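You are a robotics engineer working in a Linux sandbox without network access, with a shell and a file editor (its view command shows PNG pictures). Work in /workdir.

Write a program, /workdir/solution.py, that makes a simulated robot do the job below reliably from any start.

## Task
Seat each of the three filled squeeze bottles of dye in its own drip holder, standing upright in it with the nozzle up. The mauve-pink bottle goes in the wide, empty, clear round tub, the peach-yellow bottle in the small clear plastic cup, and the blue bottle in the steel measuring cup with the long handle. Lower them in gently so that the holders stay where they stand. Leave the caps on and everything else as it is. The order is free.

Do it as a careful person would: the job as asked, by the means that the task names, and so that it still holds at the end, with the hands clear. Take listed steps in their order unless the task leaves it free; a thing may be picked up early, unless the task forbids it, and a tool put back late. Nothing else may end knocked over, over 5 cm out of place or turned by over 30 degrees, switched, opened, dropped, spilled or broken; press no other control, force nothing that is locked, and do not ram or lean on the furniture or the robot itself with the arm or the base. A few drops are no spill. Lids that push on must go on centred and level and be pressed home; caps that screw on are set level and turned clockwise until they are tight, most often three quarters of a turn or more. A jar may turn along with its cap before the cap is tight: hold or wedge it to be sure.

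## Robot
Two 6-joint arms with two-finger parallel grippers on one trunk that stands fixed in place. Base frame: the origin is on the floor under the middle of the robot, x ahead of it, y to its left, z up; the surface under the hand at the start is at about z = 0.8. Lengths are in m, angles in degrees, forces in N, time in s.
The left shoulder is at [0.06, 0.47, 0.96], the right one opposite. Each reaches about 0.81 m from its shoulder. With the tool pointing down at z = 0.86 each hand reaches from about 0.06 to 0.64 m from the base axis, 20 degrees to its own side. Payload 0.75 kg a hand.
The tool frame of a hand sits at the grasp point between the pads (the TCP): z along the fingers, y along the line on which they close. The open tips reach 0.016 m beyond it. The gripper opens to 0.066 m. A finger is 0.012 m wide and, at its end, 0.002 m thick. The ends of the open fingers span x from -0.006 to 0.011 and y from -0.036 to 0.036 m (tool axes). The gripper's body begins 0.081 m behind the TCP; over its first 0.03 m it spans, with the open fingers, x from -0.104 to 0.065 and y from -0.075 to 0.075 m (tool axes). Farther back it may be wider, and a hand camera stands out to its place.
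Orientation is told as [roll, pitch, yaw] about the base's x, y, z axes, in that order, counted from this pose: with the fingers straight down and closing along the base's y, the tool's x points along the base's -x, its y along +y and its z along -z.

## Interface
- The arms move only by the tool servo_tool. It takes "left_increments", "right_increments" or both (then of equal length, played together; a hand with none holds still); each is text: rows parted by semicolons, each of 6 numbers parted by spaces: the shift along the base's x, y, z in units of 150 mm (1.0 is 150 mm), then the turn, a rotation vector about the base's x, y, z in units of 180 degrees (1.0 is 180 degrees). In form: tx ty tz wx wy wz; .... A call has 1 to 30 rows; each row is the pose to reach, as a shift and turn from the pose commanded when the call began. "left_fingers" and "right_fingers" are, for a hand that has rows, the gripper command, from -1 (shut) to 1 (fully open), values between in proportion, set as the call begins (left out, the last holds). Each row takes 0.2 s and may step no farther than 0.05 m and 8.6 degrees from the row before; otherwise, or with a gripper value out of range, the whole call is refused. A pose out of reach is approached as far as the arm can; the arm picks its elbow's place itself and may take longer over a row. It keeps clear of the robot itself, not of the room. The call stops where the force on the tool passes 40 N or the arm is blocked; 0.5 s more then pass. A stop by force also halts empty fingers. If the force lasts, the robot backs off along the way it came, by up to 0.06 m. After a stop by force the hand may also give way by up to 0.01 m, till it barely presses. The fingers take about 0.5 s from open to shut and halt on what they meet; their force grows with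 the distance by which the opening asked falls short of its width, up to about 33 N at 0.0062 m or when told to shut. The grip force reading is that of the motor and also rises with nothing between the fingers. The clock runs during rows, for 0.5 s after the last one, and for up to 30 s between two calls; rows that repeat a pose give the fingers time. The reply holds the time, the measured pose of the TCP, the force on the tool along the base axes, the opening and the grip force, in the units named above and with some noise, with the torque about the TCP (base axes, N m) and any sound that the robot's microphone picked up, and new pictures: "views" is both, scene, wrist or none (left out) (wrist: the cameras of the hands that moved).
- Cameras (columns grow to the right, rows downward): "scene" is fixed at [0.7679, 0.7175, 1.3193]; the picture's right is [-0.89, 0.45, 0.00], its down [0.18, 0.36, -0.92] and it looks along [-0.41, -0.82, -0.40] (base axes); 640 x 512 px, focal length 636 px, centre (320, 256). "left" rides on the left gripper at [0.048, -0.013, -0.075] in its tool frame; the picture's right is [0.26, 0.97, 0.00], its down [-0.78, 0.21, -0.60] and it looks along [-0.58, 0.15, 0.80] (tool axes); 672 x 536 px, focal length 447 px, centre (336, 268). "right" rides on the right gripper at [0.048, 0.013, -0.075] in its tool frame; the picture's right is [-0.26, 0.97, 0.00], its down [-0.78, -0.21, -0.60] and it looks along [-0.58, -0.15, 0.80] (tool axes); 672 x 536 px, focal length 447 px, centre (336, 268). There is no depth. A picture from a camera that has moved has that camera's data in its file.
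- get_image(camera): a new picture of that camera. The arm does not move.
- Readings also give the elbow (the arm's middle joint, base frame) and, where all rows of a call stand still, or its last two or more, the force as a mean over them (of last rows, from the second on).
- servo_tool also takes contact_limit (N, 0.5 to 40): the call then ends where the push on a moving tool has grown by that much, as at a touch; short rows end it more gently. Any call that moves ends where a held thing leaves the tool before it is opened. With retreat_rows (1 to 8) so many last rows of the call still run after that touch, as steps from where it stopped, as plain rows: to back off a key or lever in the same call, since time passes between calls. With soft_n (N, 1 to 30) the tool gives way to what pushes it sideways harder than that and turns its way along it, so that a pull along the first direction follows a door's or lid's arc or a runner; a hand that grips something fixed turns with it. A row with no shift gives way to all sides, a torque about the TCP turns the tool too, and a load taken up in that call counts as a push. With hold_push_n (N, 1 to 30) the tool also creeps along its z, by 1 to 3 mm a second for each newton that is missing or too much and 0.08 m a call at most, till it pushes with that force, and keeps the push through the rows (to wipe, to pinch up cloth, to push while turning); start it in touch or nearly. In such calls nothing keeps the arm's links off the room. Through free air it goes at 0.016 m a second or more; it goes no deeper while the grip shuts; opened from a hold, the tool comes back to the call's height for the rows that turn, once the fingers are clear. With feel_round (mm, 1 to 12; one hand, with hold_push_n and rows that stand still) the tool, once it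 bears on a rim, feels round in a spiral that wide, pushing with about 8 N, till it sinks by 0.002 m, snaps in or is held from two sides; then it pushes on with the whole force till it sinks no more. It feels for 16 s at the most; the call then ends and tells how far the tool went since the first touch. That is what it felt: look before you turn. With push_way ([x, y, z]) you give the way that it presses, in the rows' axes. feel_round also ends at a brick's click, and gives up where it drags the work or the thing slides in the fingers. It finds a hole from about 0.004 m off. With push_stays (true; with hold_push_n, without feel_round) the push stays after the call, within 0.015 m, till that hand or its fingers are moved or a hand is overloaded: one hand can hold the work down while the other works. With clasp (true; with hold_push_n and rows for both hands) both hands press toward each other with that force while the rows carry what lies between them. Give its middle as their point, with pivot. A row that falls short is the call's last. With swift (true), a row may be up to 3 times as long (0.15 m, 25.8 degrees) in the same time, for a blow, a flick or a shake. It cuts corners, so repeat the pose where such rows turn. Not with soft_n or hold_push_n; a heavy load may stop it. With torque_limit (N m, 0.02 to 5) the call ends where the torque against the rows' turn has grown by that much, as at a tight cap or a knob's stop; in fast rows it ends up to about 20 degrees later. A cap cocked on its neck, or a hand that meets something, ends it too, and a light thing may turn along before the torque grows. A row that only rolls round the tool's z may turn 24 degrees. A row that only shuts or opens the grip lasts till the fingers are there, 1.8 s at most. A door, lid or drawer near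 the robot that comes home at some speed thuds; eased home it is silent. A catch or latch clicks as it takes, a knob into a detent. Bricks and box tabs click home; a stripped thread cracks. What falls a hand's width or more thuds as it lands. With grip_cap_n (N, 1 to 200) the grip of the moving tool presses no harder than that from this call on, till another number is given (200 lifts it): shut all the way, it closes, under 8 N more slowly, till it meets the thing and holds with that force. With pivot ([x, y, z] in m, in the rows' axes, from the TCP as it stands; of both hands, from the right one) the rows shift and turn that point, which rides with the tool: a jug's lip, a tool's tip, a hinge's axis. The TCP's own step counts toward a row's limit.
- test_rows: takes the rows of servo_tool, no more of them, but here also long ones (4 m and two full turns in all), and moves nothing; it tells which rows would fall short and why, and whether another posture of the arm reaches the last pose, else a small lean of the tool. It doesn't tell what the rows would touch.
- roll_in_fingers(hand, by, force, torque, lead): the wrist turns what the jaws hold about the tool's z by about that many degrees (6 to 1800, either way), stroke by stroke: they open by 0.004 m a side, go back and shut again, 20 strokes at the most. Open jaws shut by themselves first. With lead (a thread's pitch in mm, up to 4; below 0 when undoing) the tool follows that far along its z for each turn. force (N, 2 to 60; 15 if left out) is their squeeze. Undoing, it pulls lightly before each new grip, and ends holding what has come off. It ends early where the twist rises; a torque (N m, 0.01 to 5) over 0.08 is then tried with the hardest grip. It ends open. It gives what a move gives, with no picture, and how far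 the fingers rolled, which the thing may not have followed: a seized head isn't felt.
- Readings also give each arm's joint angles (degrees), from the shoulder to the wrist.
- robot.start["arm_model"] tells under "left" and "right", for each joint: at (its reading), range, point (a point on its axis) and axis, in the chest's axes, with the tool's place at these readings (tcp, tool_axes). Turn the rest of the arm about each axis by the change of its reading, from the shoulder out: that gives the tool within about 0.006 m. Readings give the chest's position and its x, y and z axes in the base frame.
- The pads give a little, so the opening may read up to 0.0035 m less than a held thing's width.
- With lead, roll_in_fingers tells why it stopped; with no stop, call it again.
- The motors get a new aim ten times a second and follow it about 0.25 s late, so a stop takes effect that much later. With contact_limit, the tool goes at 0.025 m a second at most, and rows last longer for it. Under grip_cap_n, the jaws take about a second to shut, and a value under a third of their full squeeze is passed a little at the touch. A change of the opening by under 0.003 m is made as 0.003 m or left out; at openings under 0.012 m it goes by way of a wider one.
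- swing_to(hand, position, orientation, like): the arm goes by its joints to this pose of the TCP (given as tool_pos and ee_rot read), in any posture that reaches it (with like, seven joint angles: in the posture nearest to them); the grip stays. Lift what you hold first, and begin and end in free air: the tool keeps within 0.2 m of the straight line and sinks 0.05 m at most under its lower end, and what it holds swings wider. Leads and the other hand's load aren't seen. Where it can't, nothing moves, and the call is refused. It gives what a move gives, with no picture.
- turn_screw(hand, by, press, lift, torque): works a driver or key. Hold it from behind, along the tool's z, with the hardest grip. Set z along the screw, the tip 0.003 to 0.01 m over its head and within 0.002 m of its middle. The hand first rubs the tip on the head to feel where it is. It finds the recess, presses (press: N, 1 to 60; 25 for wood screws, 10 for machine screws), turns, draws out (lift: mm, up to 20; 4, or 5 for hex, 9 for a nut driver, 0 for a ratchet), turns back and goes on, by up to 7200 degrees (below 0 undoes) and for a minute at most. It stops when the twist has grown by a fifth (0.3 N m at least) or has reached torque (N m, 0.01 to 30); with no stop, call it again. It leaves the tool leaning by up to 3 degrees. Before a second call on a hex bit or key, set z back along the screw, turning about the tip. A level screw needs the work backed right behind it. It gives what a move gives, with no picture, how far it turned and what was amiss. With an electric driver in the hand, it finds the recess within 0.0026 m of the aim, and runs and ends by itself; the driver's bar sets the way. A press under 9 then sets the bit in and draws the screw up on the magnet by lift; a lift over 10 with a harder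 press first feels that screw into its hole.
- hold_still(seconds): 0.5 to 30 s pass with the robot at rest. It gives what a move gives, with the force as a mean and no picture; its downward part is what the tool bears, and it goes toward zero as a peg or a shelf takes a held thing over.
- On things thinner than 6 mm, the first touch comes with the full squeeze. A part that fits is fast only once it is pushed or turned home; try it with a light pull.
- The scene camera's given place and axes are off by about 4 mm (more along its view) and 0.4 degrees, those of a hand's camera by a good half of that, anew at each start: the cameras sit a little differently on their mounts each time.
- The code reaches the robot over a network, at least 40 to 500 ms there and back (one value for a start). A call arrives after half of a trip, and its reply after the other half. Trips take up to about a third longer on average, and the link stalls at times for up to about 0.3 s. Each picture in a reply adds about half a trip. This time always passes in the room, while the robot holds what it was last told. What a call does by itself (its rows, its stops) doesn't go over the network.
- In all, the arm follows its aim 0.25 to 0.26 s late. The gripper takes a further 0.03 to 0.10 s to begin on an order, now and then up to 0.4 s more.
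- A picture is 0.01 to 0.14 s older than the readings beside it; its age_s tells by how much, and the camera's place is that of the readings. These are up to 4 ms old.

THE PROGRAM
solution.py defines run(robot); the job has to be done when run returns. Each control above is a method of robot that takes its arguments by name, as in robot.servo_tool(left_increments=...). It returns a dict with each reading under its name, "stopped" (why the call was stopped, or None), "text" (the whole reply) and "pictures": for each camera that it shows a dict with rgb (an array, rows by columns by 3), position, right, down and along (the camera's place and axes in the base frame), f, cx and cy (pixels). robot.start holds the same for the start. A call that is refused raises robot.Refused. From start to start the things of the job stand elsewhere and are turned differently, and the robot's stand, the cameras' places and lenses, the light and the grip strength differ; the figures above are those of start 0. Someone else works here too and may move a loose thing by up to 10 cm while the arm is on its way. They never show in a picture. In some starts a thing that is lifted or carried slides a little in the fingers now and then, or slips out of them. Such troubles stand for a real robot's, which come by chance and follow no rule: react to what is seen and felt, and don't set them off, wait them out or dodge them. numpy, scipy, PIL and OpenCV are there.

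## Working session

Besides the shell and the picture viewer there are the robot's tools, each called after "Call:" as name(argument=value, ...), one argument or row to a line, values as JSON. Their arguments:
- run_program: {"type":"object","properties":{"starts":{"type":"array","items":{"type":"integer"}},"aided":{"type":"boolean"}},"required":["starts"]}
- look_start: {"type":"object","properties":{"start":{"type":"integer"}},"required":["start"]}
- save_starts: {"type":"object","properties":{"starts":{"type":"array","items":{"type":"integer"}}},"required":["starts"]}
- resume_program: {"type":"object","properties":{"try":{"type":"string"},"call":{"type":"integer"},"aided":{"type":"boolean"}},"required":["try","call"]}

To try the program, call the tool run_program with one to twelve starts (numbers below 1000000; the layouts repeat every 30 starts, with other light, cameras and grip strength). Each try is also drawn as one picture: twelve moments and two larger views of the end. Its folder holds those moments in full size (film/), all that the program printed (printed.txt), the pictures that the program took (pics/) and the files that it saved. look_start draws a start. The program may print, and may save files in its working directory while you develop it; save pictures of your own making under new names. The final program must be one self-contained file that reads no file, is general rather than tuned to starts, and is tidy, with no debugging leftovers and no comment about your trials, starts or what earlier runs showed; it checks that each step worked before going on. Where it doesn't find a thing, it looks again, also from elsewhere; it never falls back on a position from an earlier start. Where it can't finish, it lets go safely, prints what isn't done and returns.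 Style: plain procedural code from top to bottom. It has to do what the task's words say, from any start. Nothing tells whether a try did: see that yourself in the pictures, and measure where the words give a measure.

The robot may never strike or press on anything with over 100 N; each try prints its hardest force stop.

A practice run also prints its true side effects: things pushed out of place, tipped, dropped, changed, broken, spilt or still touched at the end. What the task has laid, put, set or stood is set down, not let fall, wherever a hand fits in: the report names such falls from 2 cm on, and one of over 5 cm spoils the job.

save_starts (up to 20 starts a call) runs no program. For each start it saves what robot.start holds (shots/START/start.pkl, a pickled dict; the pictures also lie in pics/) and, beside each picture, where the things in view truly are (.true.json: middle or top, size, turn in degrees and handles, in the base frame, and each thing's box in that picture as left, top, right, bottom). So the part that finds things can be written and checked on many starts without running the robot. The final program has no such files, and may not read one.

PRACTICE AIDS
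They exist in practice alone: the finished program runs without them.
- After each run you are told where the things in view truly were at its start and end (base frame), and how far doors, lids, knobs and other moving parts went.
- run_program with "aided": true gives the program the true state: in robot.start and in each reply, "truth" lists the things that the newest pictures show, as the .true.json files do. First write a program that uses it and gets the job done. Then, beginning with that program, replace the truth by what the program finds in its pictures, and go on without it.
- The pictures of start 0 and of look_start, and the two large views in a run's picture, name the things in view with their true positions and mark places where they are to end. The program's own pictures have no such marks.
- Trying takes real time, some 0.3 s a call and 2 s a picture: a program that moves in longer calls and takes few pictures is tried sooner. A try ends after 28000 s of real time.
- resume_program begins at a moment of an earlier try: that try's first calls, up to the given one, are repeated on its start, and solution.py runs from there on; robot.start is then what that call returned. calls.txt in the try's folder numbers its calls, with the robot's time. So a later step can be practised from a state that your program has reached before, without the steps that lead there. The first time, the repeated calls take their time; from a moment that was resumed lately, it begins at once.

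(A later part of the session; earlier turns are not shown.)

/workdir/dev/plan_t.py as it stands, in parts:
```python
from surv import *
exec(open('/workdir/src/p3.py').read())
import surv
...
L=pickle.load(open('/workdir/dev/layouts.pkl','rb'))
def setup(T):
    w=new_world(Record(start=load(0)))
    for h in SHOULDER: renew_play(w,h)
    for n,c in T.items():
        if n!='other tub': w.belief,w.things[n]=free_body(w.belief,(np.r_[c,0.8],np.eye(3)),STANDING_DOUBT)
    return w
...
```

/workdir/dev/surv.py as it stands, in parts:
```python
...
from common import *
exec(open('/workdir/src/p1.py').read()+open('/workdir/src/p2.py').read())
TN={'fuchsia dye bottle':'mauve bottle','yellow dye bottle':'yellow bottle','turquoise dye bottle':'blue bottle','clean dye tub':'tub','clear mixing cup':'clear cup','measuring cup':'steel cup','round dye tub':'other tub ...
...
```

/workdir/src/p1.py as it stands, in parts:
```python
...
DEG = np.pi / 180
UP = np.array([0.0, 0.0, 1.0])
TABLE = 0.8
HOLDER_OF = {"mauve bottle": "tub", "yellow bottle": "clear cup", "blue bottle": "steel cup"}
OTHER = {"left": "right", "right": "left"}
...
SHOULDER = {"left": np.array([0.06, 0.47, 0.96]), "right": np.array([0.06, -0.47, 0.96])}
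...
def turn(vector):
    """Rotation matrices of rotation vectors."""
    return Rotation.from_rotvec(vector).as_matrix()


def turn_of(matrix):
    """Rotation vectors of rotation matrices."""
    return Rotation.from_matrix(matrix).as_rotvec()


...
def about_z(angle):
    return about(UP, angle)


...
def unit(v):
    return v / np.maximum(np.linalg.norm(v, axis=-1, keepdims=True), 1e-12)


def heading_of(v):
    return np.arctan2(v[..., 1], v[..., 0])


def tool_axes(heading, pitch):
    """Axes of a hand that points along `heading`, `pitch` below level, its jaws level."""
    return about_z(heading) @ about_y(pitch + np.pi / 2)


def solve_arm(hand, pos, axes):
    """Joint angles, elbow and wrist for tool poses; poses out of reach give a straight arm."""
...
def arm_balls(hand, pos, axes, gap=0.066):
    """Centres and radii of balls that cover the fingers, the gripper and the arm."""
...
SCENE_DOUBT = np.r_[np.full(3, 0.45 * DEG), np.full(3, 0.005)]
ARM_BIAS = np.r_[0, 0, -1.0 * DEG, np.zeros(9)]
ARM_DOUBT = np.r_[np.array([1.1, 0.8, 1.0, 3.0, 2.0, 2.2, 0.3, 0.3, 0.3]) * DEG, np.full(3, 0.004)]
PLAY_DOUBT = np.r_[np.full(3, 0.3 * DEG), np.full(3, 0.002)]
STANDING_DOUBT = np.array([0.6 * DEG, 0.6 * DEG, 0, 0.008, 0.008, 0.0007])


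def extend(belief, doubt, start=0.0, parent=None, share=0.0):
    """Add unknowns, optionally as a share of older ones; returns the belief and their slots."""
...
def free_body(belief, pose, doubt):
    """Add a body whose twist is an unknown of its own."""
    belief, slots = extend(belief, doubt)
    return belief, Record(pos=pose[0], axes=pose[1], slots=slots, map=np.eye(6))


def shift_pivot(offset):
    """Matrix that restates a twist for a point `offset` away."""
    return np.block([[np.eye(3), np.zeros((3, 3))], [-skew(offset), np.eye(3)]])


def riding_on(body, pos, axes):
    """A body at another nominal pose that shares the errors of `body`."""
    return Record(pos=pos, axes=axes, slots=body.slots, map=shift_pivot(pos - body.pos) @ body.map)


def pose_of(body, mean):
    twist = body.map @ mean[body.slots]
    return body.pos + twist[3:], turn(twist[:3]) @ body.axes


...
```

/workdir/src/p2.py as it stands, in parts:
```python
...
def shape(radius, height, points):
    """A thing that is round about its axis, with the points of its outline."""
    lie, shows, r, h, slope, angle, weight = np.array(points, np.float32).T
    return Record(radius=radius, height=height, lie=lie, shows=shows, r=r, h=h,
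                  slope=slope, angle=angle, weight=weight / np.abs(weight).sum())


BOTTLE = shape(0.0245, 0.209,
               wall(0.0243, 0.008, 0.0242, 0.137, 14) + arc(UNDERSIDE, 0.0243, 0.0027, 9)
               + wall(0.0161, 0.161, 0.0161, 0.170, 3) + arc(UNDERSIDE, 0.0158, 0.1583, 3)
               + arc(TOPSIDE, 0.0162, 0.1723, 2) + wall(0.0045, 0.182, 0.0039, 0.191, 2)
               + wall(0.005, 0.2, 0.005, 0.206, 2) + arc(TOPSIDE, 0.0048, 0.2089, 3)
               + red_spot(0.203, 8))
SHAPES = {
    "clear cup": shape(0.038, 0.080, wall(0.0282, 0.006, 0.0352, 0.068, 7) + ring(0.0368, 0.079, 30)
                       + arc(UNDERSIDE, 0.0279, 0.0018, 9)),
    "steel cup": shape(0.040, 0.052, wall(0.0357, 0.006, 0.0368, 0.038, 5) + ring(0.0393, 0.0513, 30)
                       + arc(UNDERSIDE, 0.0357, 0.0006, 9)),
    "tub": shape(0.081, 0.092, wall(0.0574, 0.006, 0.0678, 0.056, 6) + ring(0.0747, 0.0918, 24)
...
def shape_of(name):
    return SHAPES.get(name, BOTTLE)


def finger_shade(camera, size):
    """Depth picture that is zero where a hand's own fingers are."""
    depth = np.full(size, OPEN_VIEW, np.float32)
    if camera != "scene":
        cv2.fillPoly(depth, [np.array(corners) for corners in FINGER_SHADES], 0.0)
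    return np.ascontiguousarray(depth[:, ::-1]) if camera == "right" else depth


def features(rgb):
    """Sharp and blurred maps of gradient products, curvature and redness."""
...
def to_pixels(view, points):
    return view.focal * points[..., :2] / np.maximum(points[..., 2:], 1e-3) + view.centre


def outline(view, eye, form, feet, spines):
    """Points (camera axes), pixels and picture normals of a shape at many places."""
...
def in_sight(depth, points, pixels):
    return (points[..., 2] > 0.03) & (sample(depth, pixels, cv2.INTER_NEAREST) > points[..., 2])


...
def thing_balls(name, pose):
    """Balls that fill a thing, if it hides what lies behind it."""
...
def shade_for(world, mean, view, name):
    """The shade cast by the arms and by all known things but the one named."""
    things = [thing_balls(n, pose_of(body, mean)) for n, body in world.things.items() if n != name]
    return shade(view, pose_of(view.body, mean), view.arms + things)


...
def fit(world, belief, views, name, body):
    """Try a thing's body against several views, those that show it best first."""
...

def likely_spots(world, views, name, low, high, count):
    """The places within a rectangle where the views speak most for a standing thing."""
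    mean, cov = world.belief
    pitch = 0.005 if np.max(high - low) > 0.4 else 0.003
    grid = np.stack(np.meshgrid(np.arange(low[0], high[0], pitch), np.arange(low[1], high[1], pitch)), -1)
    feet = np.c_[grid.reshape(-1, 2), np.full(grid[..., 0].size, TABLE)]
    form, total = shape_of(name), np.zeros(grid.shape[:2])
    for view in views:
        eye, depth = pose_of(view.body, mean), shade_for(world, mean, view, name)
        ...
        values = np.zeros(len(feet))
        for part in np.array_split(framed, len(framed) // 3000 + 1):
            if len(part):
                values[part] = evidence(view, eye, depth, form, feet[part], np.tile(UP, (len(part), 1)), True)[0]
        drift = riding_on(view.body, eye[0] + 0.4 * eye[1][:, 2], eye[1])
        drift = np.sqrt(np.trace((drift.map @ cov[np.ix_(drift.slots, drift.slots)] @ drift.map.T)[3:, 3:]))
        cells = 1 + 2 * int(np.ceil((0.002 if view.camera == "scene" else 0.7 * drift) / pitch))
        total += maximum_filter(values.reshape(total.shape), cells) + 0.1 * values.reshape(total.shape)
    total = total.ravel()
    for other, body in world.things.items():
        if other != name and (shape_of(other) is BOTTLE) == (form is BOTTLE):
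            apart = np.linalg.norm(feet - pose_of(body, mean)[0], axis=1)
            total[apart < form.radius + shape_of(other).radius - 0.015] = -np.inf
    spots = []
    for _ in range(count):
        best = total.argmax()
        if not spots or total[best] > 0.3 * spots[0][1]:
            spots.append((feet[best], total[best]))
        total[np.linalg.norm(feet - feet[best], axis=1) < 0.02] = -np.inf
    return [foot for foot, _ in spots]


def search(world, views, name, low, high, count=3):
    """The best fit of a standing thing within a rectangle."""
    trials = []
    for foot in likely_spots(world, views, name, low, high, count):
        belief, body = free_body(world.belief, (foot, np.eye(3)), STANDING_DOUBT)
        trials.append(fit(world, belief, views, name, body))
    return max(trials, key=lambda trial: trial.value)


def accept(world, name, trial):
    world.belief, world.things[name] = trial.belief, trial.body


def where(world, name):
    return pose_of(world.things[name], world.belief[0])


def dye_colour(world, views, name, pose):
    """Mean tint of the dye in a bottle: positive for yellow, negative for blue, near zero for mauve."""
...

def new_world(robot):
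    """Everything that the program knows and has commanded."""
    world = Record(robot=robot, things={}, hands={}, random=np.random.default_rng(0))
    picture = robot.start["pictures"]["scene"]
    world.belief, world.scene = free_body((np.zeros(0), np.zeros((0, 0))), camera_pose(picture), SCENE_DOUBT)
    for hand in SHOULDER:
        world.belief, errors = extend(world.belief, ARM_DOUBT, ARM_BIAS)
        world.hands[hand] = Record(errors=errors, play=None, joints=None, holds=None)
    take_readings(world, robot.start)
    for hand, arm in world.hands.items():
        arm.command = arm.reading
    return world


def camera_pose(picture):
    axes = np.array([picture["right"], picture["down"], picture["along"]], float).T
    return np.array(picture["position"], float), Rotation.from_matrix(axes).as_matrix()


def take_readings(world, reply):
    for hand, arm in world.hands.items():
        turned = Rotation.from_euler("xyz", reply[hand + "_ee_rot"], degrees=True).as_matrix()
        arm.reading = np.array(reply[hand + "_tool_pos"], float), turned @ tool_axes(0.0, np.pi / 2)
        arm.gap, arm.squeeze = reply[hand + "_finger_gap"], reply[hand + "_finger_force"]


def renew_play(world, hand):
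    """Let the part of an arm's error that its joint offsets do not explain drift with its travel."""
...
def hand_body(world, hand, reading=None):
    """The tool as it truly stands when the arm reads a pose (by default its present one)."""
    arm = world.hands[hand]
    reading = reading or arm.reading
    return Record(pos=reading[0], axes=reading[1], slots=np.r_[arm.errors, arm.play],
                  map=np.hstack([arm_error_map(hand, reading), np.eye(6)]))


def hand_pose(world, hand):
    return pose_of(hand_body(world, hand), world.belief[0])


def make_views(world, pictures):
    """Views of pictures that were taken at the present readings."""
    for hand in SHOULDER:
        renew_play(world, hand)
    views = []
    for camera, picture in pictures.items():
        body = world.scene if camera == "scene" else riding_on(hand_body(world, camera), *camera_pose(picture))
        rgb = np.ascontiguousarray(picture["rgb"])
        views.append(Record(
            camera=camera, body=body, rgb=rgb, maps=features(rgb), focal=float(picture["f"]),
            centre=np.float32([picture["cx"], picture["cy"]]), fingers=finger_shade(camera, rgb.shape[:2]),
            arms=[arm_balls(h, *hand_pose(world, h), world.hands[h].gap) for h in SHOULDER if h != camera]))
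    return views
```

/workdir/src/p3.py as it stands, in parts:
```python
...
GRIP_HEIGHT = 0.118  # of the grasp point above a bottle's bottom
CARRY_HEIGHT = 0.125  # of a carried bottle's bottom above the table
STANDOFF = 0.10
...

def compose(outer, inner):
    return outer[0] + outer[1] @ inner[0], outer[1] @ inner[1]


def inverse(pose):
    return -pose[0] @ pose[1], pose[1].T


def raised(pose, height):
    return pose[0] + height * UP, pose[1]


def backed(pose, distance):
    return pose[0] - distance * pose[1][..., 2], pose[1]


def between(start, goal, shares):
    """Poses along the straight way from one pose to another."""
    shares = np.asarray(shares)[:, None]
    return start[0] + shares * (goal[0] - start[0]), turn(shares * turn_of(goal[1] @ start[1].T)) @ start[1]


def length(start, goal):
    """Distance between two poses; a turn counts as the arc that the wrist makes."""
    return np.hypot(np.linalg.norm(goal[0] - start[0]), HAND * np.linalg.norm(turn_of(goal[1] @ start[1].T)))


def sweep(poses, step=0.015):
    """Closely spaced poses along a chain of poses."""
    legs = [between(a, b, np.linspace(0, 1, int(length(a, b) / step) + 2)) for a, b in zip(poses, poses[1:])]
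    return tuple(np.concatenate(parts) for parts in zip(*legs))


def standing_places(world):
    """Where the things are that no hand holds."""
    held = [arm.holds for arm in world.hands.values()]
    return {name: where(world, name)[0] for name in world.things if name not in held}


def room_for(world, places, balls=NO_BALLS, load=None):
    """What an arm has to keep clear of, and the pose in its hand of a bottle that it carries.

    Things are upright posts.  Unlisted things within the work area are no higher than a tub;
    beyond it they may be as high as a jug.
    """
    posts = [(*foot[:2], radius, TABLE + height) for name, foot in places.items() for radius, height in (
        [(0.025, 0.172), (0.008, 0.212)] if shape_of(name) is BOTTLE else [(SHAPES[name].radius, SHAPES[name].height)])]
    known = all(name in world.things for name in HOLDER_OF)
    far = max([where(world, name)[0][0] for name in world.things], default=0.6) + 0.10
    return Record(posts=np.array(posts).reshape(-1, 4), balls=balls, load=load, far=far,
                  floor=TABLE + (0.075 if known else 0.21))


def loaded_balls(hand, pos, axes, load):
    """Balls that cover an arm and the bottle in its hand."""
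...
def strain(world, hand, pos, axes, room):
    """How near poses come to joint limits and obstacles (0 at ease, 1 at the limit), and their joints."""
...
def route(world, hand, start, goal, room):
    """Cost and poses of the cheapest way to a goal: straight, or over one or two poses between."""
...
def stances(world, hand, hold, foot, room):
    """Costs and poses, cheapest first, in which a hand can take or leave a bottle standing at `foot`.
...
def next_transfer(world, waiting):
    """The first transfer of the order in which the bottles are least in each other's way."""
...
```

```bash
cd /workdir && python3 - <<'EOF'
s=open('src/p2.py').read()
# exclusion helper
old=s[s.index("    total = total.ravel()\n"):s.index("    spots = []\n")]
s=s.replace(old,"    total = np.where(taken(world, name, feet), -np.inf, total.ravel())\n")
s=s.replace('''def likely_spots(''','''def taken(world, name, feet):
    """Whether places are ruled out for a thing because another one stands there."""
    form, result = shape_of(name), np.zeros(feet.shape[:-1], bool)
    for other in world.things:
        if other != name and (shape_of(other) is BOTTLE) == (form is BOTTLE):
            apart = np.linalg.norm(feet - where(world, other)[0], axis=-1)
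            result |= apart < form.radius + shape_of(other).radius - 0.015
    return result


def likely_spots(''')
s=s.replace('''        trials.append(fit(world, belief, views, name, body))
    return max(trials, key=lambda trial: trial.value)
''','''        trials.append(fit(world, belief, views, name, body))
        if taken(world, name, pose_of(body, trials[-1].belief[0])[0]):
            trials[-1].value = 0.0
    return max(trials, key=lambda trial: trial.value)


def convincing(trial, least=0.15):
    return trial.value > max(least, 0.2 * trial.share)
''')
old=s[s.index("def new_world"):s.index("def camera_pose")]
s=s.replace(old,'''def new_world(robot):
    """Everything that the program knows."""
    world = Record(robot=robot, things={}, hands={}, random=np.random.default_rng(0))
    pictures = robot.start["pictures"]
    world.belief, world.scene = free_body((np.zeros(0), np.zeros((0, 0))), camera_pose(pictures["scene"]), SCENE_DOUBT)
    for hand in SHOULDER:
        world.belief, errors = extend(world.belief, ARM_DOUBT, ARM_BIAS)
        world.hands[hand] = Record(errors=errors, play=None, joints=None, holds=None, load=None)
    take_readings(world, robot.start)
    for hand, arm in world.hands.items():
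        arm.mount = compose(inverse(arm.reading), camera_pose(pictures[hand]))
        arm.lens = lens_of(hand, pictures[hand])
    return world


def lens_of(camera, picture):
    return Record(camera=camera, focal=float(picture["f"]), centre=np.float32([picture["cx"], picture["cy"]]),
                  fingers=finger_shade(camera, picture["rgb"].shape[:2]))


''')
s=s.replace('''        arm.gap, arm.squeeze = reply[hand + "_finger_gap"], reply[hand + "_finger_force"]''','''        arm.gap = reply[hand + "_finger_gap"]''')
old=s[s.index("def make_views"):]
s=s.replace(old,'''def renew_grip(world, hand):
    """Let a held bottle ride on the hand, allowing for a slide in the fingers since the last look."""
    arm, tool = world.hands[hand], hand_body(world, hand)
    world.belief, arm.slide = extend(world.belief, SLIDE_DOUBT, 0.0, arm.slide, 1.0)
    body = riding_on(tool, *compose(arm.reading, arm.grip))
    by_slide = shift_pivot(body.pos - tool.pos) @ np.kron(np.eye(2), body.axes)
    body.slots, body.map = np.r_[body.slots, arm.slide], np.hstack([body.map, by_slide])
    world.things[arm.holds] = body


def make_views(world, pictures):
    """Views of pictures that were taken at the present readings."""
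    for hand, arm in world.hands.items():
        renew_play(world, hand)
        if arm.holds:
            renew_grip(world, hand)
    views = []
    for camera, picture in pictures.items():
        view = lens_of(camera, picture)
        view.body = world.scene if camera == "scene" else riding_on(hand_body(world, camera), *camera_pose(picture))
        view.rgb = np.ascontiguousarray(picture["rgb"])
        view.maps = features(view.rgb)
        view.arms = [arm_balls(h, *hand_pose(world, h), world.hands[h].gap) for h in SHOULDER if h != camera]
        views.append(view)
    return views


def look(world, cameras):
    take_readings(world, world.robot.hold_still(seconds=0.5))
    return make_views(world, {camera: world.robot.get_image(camera=camera)["pictures"][camera] for camera in cameras})


def track(world, views, name):
    """Match a thing where it was, or else nearby in case it was moved; returns the better trial."""
    trial = fit(world, world.belief, views, name, world.things[name])
    if trial.share > 0.5 and trial.value < 0.27 * trial.share and name in standing_places(world):
        foot = where(world, name)[0][:2]
        moved = search(world, views, name, foot - 0.12, foot + 0.12)
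        if convincing(moved, 0.25) and moved.value > 1.3 * trial.value + 0.1:
            trial = moved
    accept(world, name, trial)
    return trial


def watch(world, cameras):
    """Update all places from new pictures; returns the trial of each thing."""
    views, standing = look(world, cameras), standing_places(world)
    trials = {name: track(world, views, name) for name in sorted(world.things, key=lambda name: name not in standing)}
    for hand, arm in world.hands.items():
        if arm.holds:
            arm.load = compose(inverse(hand_pose(world, hand)), where(world, arm.holds))
    return trials


def standing_places(world):
    """Where the things are that no hand holds."""
    held = [arm.holds for arm in world.hands.values()]
    return {name: where(world, name)[0] for name in world.things if name not in held}


''')
open('src/p2.py','w').write(s)

s=open('src/p3.py').read()
s=s.replace(s[s.index("def standing_places"):s.index("def room_for")],"")
moved=s[s.index("def compose"):s.index("def raised")]
s=s.replace(moved,"")
open('src/p3.py','w').write(s.rstrip('\n')+'''


def lookouts(world, hand, foot, hiders, room):
    """Poses, best first, from which a hand's camera sees a spot on the table and the space above it."""
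    arm = world.hands[hand]
    swerve, dip, distance, aside, down = world.random.uniform(
        [-60 * DEG, 25 * DEG, 0.28, -15 * DEG, 15 * DEG], [60 * DEG, 55 * DEG, 0.62, 15 * DEG, 45 * DEG], (1500, 5)).T
    bearing = heading_of(foot - SHOULDER[hand]) + swerve
    axes = tool_axes(bearing + aside, dip + down)
    pos = foot + 0.08 * UP - distance[:, None] * tool_axes(bearing, dip)[..., 2] - axes @ arm.mount[0]
    pos[0], axes[0] = hand_pose(world, hand)
    eyes = pos + axes @ arm.mount[0]

    marks = foot + np.vstack([about_z(np.arange(6) * np.pi / 3) @ [0.04, 0, 0.06], np.outer([0, 0.1, 0.15, 0.2, 0.26], UP)])
    rays = marks - eyes[:, None]
    points = rays @ axes @ arm.mount[1]
    framed = in_sight(cv2.erode(arm.lens.fingers, np.ones((25, 25))), points, to_pixels(arm.lens, points))
    offsets = hiders[0] - eyes[:, None]
    along = unit(rays) @ np.swapaxes(offsets, 1, 2)
    crossed = (offsets ** 2).sum(-1)[:, None] - along ** 2 < (hiders[1] + 0.005) ** 2
    hidden = (crossed & (along < np.linalg.norm(rays, axis=-1, keepdims=True))).any(-1)
    across = np.abs(np.sin(heading_of(foot - eyes) - heading_of(foot - world.scene.pos)))
    worth = 2 * (framed & ~hidden).mean(1) + 0.4 * across - 2 * np.linalg.norm(rays[:, 0], axis=-1)
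    worth[0] += 0.3

    worth[strain(world, hand, pos, axes, room_for(world, {}))[0] > 0.9] = -np.inf
    best = np.argsort(-worth)[:250]
    worst, costs = np.array([strain(world, hand, pos[i], axes[i], room)[:2] for i in best]).T
    worth = np.where(worst < 0.8, worth[best] - costs, -np.inf)
    return [(pos[best[i]], axes[best[i]]) for i in np.argsort(-worth)[:5] if np.isfinite(worth[i])]


''')
s=open('src/p1.py').read()
s=s.replace("def tool_axes(",moved+"def tool_axes(")
s=s.replace("STANDING_DOUBT = np.array([0.6 * DEG, 0.6 * DEG, 0, 0.008, 0.008, 0.0007])\n","""STANDING_DOUBT = np.array([0.6 * DEG, 0.6 * DEG, 0, 0.008, 0.008, 0.0007])
RELEASED_DOUBT = np.array([1.5 * DEG, 1.5 * DEG, 0, 0.003, 0.003, 0.002])
SLIDE_DOUBT = np.array([0.5 * DEG, 2 * DEG, 0, 0.0015, 0.0005, 0.004])  # in the bottle's axes, y across the jaws
""")
open('src/p1.py','w').write(s)
EOF
cat > src/p4.py <<'EOF'
# ---------------------------------------------------------------- moving

FAST, CAREFUL, SLOW = 0.028, 0.018, 0.008  # most that a hand moves in one row
GRIP_FORCE = 15


def reading_for(world, hand, pose):
    """What the arm reads when its tool truly has a pose."""
    reading = pose
    for _ in range(3):
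        true = pose_of(hand_body(world, hand, reading), world.belief[0])
        reading = reading[0] + pose[0] - true[0], pose[1] @ true[1].T @ reading[1]
    return reading


def servo(world, hand, rows, **options):
    """Play rows of shifts and turns; returns whether they ran to their end."""
    text = ";".join(" ".join(f"{value:.6f}" for value in row) for row in rows)
    reply = world.robot.servo_tool(**{hand + "_increments": text}, **options)
    take_readings(world, reply)
    return not reply["stopped"] and "out of reach" not in reply["text"]


def move(world, hand, goal, pace, **options):
    """Go straight to a pose, easing in and out.  The rows carry over the lag that the arm has now."""
    start, end = world.hands[hand].reading, reading_for(world, hand, goal)
    count = int(np.pi / 2 * length(start, end) / pace) + 1
    pos, axes = between(start, end, (1 - np.cos(np.linspace(0, np.pi, count + 1))) / 2)
    for first in range(0, count, 30):
        rows = slice(first + 1, first + 31)
        steps = np.c_[(pos[rows] - pos[first]) / 0.15, turn_of(axes[rows] @ axes[first].T) / np.pi]
        if not servo(world, hand, steps, **options):
            return False
    return True


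def settle(world, hand, goal, pace, tolerance):
    """Move to a pose and make up for friction until the tool is there."""
    for _ in range(6):
        if not move(world, hand, goal, pace):
            return False
        if length(hand_pose(world, hand), goal) < tolerance:
            break
    return True


def follow(world, hand, poses):
    pace = CAREFUL if world.hands[hand].holds else FAST
    return all(settle(world, hand, pose, pace, 0.012) for pose in poses)


def travel(world, hand, goal):
    """Take an empty hand to a pose, round the things and the other arm."""
    other = arm_balls(OTHER[hand], *hand_pose(world, OTHER[hand]))
    places = {name: where(world, name)[0] for name in world.things}
    cost, poses = route(world, hand, hand_pose(world, hand), goal, room_for(world, places, other))
    return bool(np.isfinite(cost)) and follow(world, hand, poses)


def set_fingers(world, hand, opening):
    servo(world, hand, np.zeros((2, 6)), **{hand + "_fingers": opening}, grip_cap_n=GRIP_FORCE)


# ---------------------------------------------------------------- the survey

# Stations of a hand: bearing inward from its shoulder, distance, height, pitch, and heading from that bearing.
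PARK = 10, 0.25, 1.18, 80, 0
SURVEYS = [[(62, 0.40, 1.20, 85, -35), (45, 0.24, 1.20, 80, 5), (18, 0.25, 1.18, 80, 0)],
           [(70, 0.45, 1.16, 95, -20), (40, 0.45, 1.20, 95, 10), (25, 0.33, 1.22, 90, -10)]]
AREA = np.array([0.15, -0.62]), np.array([0.86, 0.62])
TINT = {"blue bottle": -0.11, "mauve bottle": 0.03, "yellow bottle": 0.22}


def station(hand, bearing, distance, height, pitch, swerve):
    inward = DEG if hand == "right" else -DEG
    pos = SHOULDER[hand] + about_z(bearing * inward) @ [distance, 0, height - SHOULDER[hand][2]]
    return pos, tool_axes((bearing + swerve) * inward, pitch * DEG)


def park(world, hand):
    goal = station(hand, *PARK)
    return length(hand_pose(world, hand), goal) < 0.06 or travel(world, hand, goal)


def name_bottles(world, views, names):
    """Share out names among the bottles just found, by the colour of their dye."""
    found = [name for name in names if name in world.things]
    tints = np.array([dye_colour(world, views, name, where(world, name)) for name in found])
    best = min(permutations(names, len(found)), key=lambda order: np.nansum((tints - [TINT[n] for n in order]) ** 2))
    world.things.update(zip(best, [world.things.pop(name) for name in found]))


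def find_missing(world, views):
    """Search for all things not yet known.

    The first match also calibrates the cameras, so a false one spoils the rest: a poor
    result is tried again, beginning with another thing.
    """
    missing = [name for name in (*HOLDER_OF.values(), *HOLDER_OF) if name not in world.things]
    belief, things, results = world.belief, world.things, []
    for first in [i for i in (0, 3, 1, 2) if i < len(missing)]:
        world.belief, world.things, trials = belief, dict(things), []
        for name in missing[first:] + missing[:first]:
            trials.append(search(world, views, name, *AREA))
            if convincing(trials[-1], 0.45):
                accept(world, name, trials[-1])
        results.append((sum(trial.value for trial in trials), world.belief, world.things))
        if all(trial.value > max(0.45, 0.27 * trial.share) for trial in trials):
            break
    _, world.belief, world.things = max(results, key=lambda result: result[0])
    name_bottles(world, views, [name for name in missing if name in HOLDER_OF])


def survey(world, views):
    """Look over the table from the stations of both hands, and from others while something is missing."""
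    for stations in SURVEYS:
        for hand in SHOULDER:
            park(world, hand)
        for hand in SHOULDER:
            for place in stations:
                travel(world, hand, station(hand, *place))
                views += look(world, [hand])
        views += look(world, ["scene"])
        for name in list(world.things):
            track(world, views, name)
        find_missing(world, views)
        if len(world.things) == 2 * len(HOLDER_OF):
            return
        views = []


# ---------------------------------------------------------------- taking and seating a bottle

def has_bottle(arm):
    return 0.038 < arm.gap < 0.054


def take(world, plan):
    """Put the fingers round a bottle, looking on the way in, and grip it."""
    hand, bottle, arm = plan.hand, plan.bottle, world.hands[plan.hand]
    if not travel(world, hand, backed(plan.take, STANDOFF)):
        return False
    for now, then in ((STANDOFF, 0.05), (0.05, 0.0)):
        seen = watch(world, [hand, "scene"])[bottle]
        foot, axes = where(world, bottle)
        grasp = foot + GRIP_HEIGHT * axes[:, 2], plan.take[1]
        if not (convincing(seen) and length(grasp, plan.take) < 0.015
                and settle(world, hand, backed(grasp, now), SLOW, 0.006)
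                and settle(world, hand, backed(grasp, then), SLOW, 0.003 + 0.1 * then)):
            return False
    set_fingers(world, hand, -1)
    if not has_bottle(arm):
        return False
    foot, axes = compose(inverse(hand_pose(world, hand)), where(world, bottle))
    spine, across = unit(axes[:, 2] * [1, 0, 1]), np.array([0.0, 1.0, 0.0])
    arm.grip = foot * [1, 0, 1], np.c_[np.cross(across, spine), across, spine]
    arm.holds, arm.load, arm.slide = bottle, arm.grip, None
    return True


def upright_at(world, hand, foot):
    """The tool pose in which the bottle in a hand stands upright on a point."""
    tool = hand_pose(world, hand)
    bottle = compose(tool, world.hands[hand].load)
    righting = turn(np.cross(bottle[1][:, 2], UP))
    return foot + righting @ (tool[0] - bottle[0]), righting @ tool[1]


def post_lookout(world, hand, foot, way):
    """Bring the free hand to where it sees `foot` and is clear of the way of the loaded one."""
    free, places = OTHER[hand], standing_places(world)
    centres, radii = loaded_balls(hand, *sweep(way, 0.04), world.hands[hand].load)
    room = room_for(world, places, (centres.reshape(-1, 3), np.tile(radii, len(centres))))
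    hiders = [arm_balls(hand, *pose) for pose in way[-3:-1]]
    hiders += [thing_balls(name, where(world, name)) for name in places if name in HOLDER_OF]
    for pose in lookouts(world, free, foot, [np.concatenate(parts) for parts in zip(*hiders)], room):
        if length(hand_pose(world, free), pose) < 0.001 or travel(world, free, pose):
            return True
    return park(world, free)


def plan_carry(world, hand, foot):
    """Poses that lift the held bottle and bring it over `foot`, and the pose that stands it there."""
    load, places = world.hands[hand].load, standing_places(world)
    here = compose(hand_pose(world, hand), load)[0]
    lifted = upright_at(world, hand, np.r_[here[:2], max(here[2], TABLE + CARRY_HEIGHT)])
    ways = []
    for cost, leave in stances(world, hand, upright_at(world, hand, np.zeros(3)), foot, room_for(world, places))[:12]:
        more, poses = route(world, hand, lifted, raised(leave, CARRY_HEIGHT), room_for(world, places, load=load))
        if np.isfinite(more):
            ways.append((cost + more, [lifted, *poses], leave))
        if len(ways) == 4:
            break
    return min(ways, key=lambda way: way[0])[1:] if ways else (None, None)


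def lower(world, hand, holder):
    """Lower the held bottle into its holder in steps, centring it before each."""
    arm, cameras = world.hands[hand], [OTHER[hand], "scene"]
    rim, first = SHAPES[holder].height, where(world, holder)[0]
    now = CARRY_HEIGHT
    for then in (rim + 0.018, rim - 0.012, 0.02, None):
        for _ in range(3):
            seen = watch(world, cameras)
            foot = where(world, holder)[0]
            if not has_bottle(arm) or np.linalg.norm(foot - first) > 0.015:
                return False
            if not (convincing(seen[holder]) and convincing(seen[arm.holds])) and now > rim:
                return False
            off = np.linalg.norm((where(world, arm.holds)[0] - foot)[:2])
            if off < (0.008 if now > rim + 0.02 else 0.003):
                break
            if not settle(world, hand, upright_at(world, hand, foot + now * UP), SLOW, 0.002):
                return False
        if then is None:
            break
        for height in np.linspace(now, then, int((now - then) / 0.02) + 2)[1:]:
            if not move(world, hand, upright_at(world, hand, foot + height * UP), SLOW):
                return False
        if not settle(world, hand, upright_at(world, hand, foot + then * UP), SLOW, 0.003):
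            return False
        now = then
    for height in (0.008, 0.002, -0.001):
        move(world, hand, upright_at(world, hand, foot + height * UP), SLOW / 2)
    watch(world, cameras)
    return has_bottle(arm)


def let_go(world, hand):
    """Open the fingers and draw them back from the bottle."""
    arm = world.hands[hand]
    foot = compose(hand_pose(world, hand), arm.load)[0]
    set_fingers(world, hand, 1)
    world.belief, world.things[arm.holds] = free_body(world.belief, (np.r_[foot[:2], TABLE + 0.002], np.eye(3)), RELEASED_DOUBT)
    arm.holds = arm.load = None
    tool = hand_pose(world, hand)
    for distance in (0.03, STANDOFF):
        move(world, hand, backed(tool, distance), SLOW * 1.5)


def seat(world, hand):
    """Carry the held bottle to its holder and lower it in; follows a holder that has been moved."""
    arm = world.hands[hand]
    holder = HOLDER_OF[arm.holds]
    for _ in range(4):
        foot = where(world, holder)[0]
        carry, leave = plan_carry(world, hand, foot)
        if not carry:
            return False
        post_lookout(world, hand, foot, [hand_pose(world, hand), *carry, leave, backed(leave, STANDOFF)])
        watch(world, [OTHER[hand], "scene"])
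        if np.linalg.norm(where(world, holder)[0] - foot) > 0.015:
            continue
        if follow(world, hand, carry) and lower(world, hand, holder):
            return True
        if not has_bottle(arm):
            return False
    return False


def is_seated(world, bottle):
    holder = HOLDER_OF[bottle]
    if bottle not in world.things or holder not in world.things:
        return False
    return np.linalg.norm((where(world, bottle)[0] - where(world, holder)[0])[:2]) < SHAPES[holder].radius - 0.02


def run(robot):
    world = new_world(robot)
    survey(world, make_views(world, robot.start["pictures"]))
    for _ in range(10):
        waiting = [bottle for bottle in HOLDER_OF if not is_seated(world, bottle)]
        if not waiting:
            break
        plan = next_transfer(world, waiting)
        if not plan:
            break
        if take(world, plan):
            if not seat(world, plan.hand):
                print("could not seat", plan.bottle)
                watch(world, [plan.hand, OTHER[plan.hand], "scene"])
                return
            let_go(world, plan.hand)
            watch(world, [plan.hand, OTHER[plan.hand], "scene"])
        else:
            set_fingers(world, plan.hand, 1)
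        for hand in (OTHER[plan.hand], plan.hand):
            park(world, hand)
        watch(world, ["scene"])
    for bottle, holder in HOLDER_OF.items():
        if not is_seated(world, bottle):
            print(f"Not done: the {bottle} is not in the {holder}.")
EOF
cat > dev/wrap.py <<'EOF'


# ================= development wrapper (not part of the final program)
import pickle as _pickle, time as _time
_TN={'fuchsia dye bottle':'mauve bottle','yellow dye bottle':'yellow bottle','turquoise dye bottle':'blue bottle','clean dye tub':'tub','clear mixing cup':'clear cup','measuring cup':'steel cup'}
_T={}; _LOG=[]; _S=Record(n=0,views=[],clock=0,look=0)
def _f(v,k=1000): return '['+' '.join('%.1f'%(x*k) for x in v)+']'
def _truth(reply):
    for t in reply.get('truth') or []:
        if t['name'] in _TN:
            c=np.array(t['centre'],float); n=_TN[t['name']]
            if n=='steel cup': c[:2]-=0.042*np.array([np.cos(np.radians(t['yaw'])),np.sin(np.radians(t['yaw']))])
            _T[n]=(c,t.get('tilt',0))
class _Proxy:
    def __init__(s,r): s.r=r; s.start=r.start; s.Refused=r.Refused; _truth(r.start); _LOG.append(('start',{},s.strip(r.start)))
    def strip(s,reply): return {**reply,'pictures':{c:{k:v for k,v in p.items() if k!='rgb'} for c,p in reply.get('pictures',{}).items()}}
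    def __getattr__(s,name):
        def call(**kw):
            reply=getattr(s.r,name)(**kw); _S.n+=1; _S.clock=reply.get('clock',0); _truth(reply); _LOG.append((name,kw,s.strip(reply)))
            if reply.get('stopped') or 'out of reach' in reply['text']:
                print('   !! call',_S.n,'stopped:',reply.get('stopped'),'|',' / '.join(l for l in reply['text'].split('\n') if not l.startswith(('left_','right_','chest','clock'))))
            return reply
        return call
def _draw(w,v):
    im=v.rgb[...,::-1].copy(); m=w.belief[0]
    for n,b in w.things.items():
        pose=pose_of(b,m); pts,px,nr,ex=outline(v,pose_of(v.body,m),shape_of(n),pose[0][None],pose[1][None,:,2])
        seen=ex&in_sight(shade_for(w,m,v,n),pts,px)
        for q,s,e in zip(px[0],seen[0],ex[0]):
            if e and np.abs(q).max()<2000: cv2.circle(im,(int((q[0]-.5)*16),int((q[1]-.5)*16)),16,(0,255,0) if s else (0,0,255),-1,cv2.LINE_AA,4)
    return im
def _wrap(name,after):
    inner=globals()[name]
    def outer(*a,**k):
        r=inner(*a,**k); after(r,*a,**k); return r
    globals()[name]=outer
def _err(w,n):
    if n not in _T or n not in w.things: return None
    p=where(w,n); h={'tub':0.046,'clear cup':0.04,'steel cup':0.026}.get(n,0.085)
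    return p[0]+h*p[1][:,2]-_T[n][0]
def _after_watch(trials,w,cameras):
    _S.look+=1; txt=''
    for n,t in trials.items():
        e=_err(w,n); txt+=' %s %.2f/%.1f%s'%(n[:5],t.value,t.share,'' if e is None else '(%d,%d,%d)'%tuple(np.round(e*1000)))
        if getattr(_S,'bodies',{}).get(n,t.body) is not t.body and n in standing_places(w): txt+='*NEW*'
    print(' look %d call %d t%.0f %s:'%(_S.look,_S.n,_S.clock,''.join(c[0] for c in cameras))+txt)
    for h,arm in w.hands.items():
        if arm.holds:
            p=where(w,arm.holds); ho=HOLDER_OF[arm.holds]
            print('    held: rel',_f(p[0]-where(w,ho)[0]) if ho in w.things else '','tilt',_f(p[1][:2,2],57.3),'slide',_f(w.belief[0][arm.slide][:2],57.3),_f(w.belief[0][arm.slide][3:]),'gap %.4f'%arm.gap,
                  'TRUE rel %s tilt %s'%(_f(_T[arm.holds][0]-np.r_[_T[ho][0][:2],0.885]),_T[arm.holds][1]) if arm.holds in _T and ho in _T else '')
    for v in _S.views: cv2.imwrite('look%02d_%s.jpg'%(_S.look,v.camera),_draw(w,v),[1,85])
def _after_look(views,w,cameras): _S.views=views; _S.bodies=dict(w.things)
_wrap('look',_after_look); _wrap('watch',_after_watch)
_wrap('survey',lambda r,w,*a:print('survey call',_S.n,{n:(_f(where(w,n)[0][:2]),None if _err(w,n) is None else _f(_err(w,n))) for n in w.things}))
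_wrap('next_transfer',lambda p,*a:print('PLAN',p and (p.bottle,p.hand,'pitch %.0f'%(-np.arcsin(p.take[1][2,2])/DEG),'cost %.2f'%p.cost)))
for _n in ('take','seat','lower','let_go','post_lookout'):
    _wrap(_n,lambda r,w,*a,_n=_n,**k:print(' %s -> %s call %d gaps %s'%(_n,r,_S.n,[x.gap for x in w.hands.values()])))
_wrap('travel',lambda r,w,h,g:r or print(' travel failed',h,g[0]))
_run=run
def run(robot):
    t0=_time.process_time()
    try: _run(_Proxy(robot))
    finally:
        _pickle.dump(_LOG,open('calls.pkl','wb')); print('END calls',_S.n,'clock',_S.clock,'cpu %.0f'%(_time.process_time()-t0))
EOF
cat > build.sh <<'EOF'
#!/bin/bash
cd /workdir
python3 - "$@" <<'PY'
import sys,glob
parts=[open(f).read().strip('\n') for f in sorted(glob.glob('src/p*.py'))]
text='\n\n\n'.join(parts)+'\n'
open('dev/core.py','w').write(text)
open('solution.py','w').write(text+''.join(open(f).read() for f in sys.argv[1:]))
PY
python3 -m py_compile solution.py && wc -l dev/core.py
EOF
chmod +x build.sh && ./build.sh dev/wrap.py
sed -i "s#^exec(open('/workdir/src/p1.py').*#from core import *#" dev/surv.py; sed -i "/^exec(open('\/workdir\/src\/p3.py/d" dev/plan_t.py
cat > dev/t11.py <<'EOF'
from plan_t import *
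w=setup(L[0]); p=next_transfer(w,list(HOLDER_OF)); arm=w.hands[p.hand]
arm.reading=reading_for(w,p.hand,p.take); arm.holds=p.bottle; arm.load=p.load
t0=time.time(); foot=where(w,HOLDER_OF[p.bottle])[0]; carry,leave=plan_carry(w,p.hand,foot); print(time.time()-t0,[c[0] for c in carry],leave[0])
import core
core.travel=lambda w,h,g:(print('travel',h,g[0],g[1][:,2],solve_arm(h,*g)[0]/DEG),True)[1]
post_lookout(w,p.hand,foot,[hand_pose(w,p.hand),*carry,leave,backed(leave,STANDOFF)]); print(time.time()-t0)
for h in SHOULDER:
  for st in SURVEYS[0]+SURVEYS[1]+[PARK]: print(h,st,np.round(solve_arm(h,*station(h,*st))[0]/DEG))
EOF
cd dev && python3 t11.py
```

```text
1163 dev/core.py
0.3621547222137451 [array([0.276, 0.17 , 1.043]), array([0.3177, 0.0101, 1.043 ]), array([ 0.6279, -0.0238,  1.043 ])] [ 0.6279 -0.0238  0.918 ]
travel left [0.5231 0.1845 0.9958] [ 0.1957 -0.5245 -0.8286] [-23.0807  21.5799  79.0778 -28.641   57.8419  57.2918]
0.5014533996582031
left (62, 0.4, 1.2, 85, -35) [-63.  15.  42.   3. 119. -35.]
left (45, 0.24, 1.2, 80, 5) [-44. -23.  86.  -1. 107.   5.]
left (18, 0.25, 1.18, 80, 0) [-18. -23.  90.   0. 103.  -0.]
left (70, 0.45, 1.16, 95, -20) [-69.  38.  11.  -2. 135. -21.]
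left (40, 0.45, 1.2, 95, 10) [-40.  35.  11.   1. 138.  11.]
left (25, 0.33, 1.22, 90, -10) [-25.   4.  53.   0. 123. -10.]
left (10, 0.25, 1.18, 80, 0) [-10. -23.  90.   0. 103.  -0.]
right (62, 0.4, 1.2, 85, -35) [ 63.  15.  42.  -3. 119.  35.]
right (45, 0.24, 1.2, 80, 5) [ 44. -23.  86.   1. 107.  -5.]
right (18, 0.25, 1.18, 80, 0) [ 18. -23.  90.  -0. 103.   0.]
right (70, 0.45, 1.16, 95, -20) [ 69.  38.  11.   2. 135.  21.]
right (40, 0.45, 1.2, 95, 10) [ 40.  35.  11.  -1. 138. -11.]
right (25, 0.33, 1.22, 90, -10) [ 25.   4.  53.  -0. 123.  10.]
right (10, 0.25, 1.18, 80, 0) [ 10. -23.  90.  -0. 103.   0.]
```

```bash
cd /workdir && sed -i 's/\[(70, 0.45, 1.16, 95, -20), (40, 0.45, 1.20, 95, 10), (25, 0.33, 1.22, 90, -10)\]/[(72, 0.42, 1.14, 80, -20), (42, 0.40, 1.16, 80, 10), (28, 0.33, 1.17, 80, -10)]/' src/p4.py && ./build.sh dev/wrap.py
```

```text
1163 dev/core.py
```

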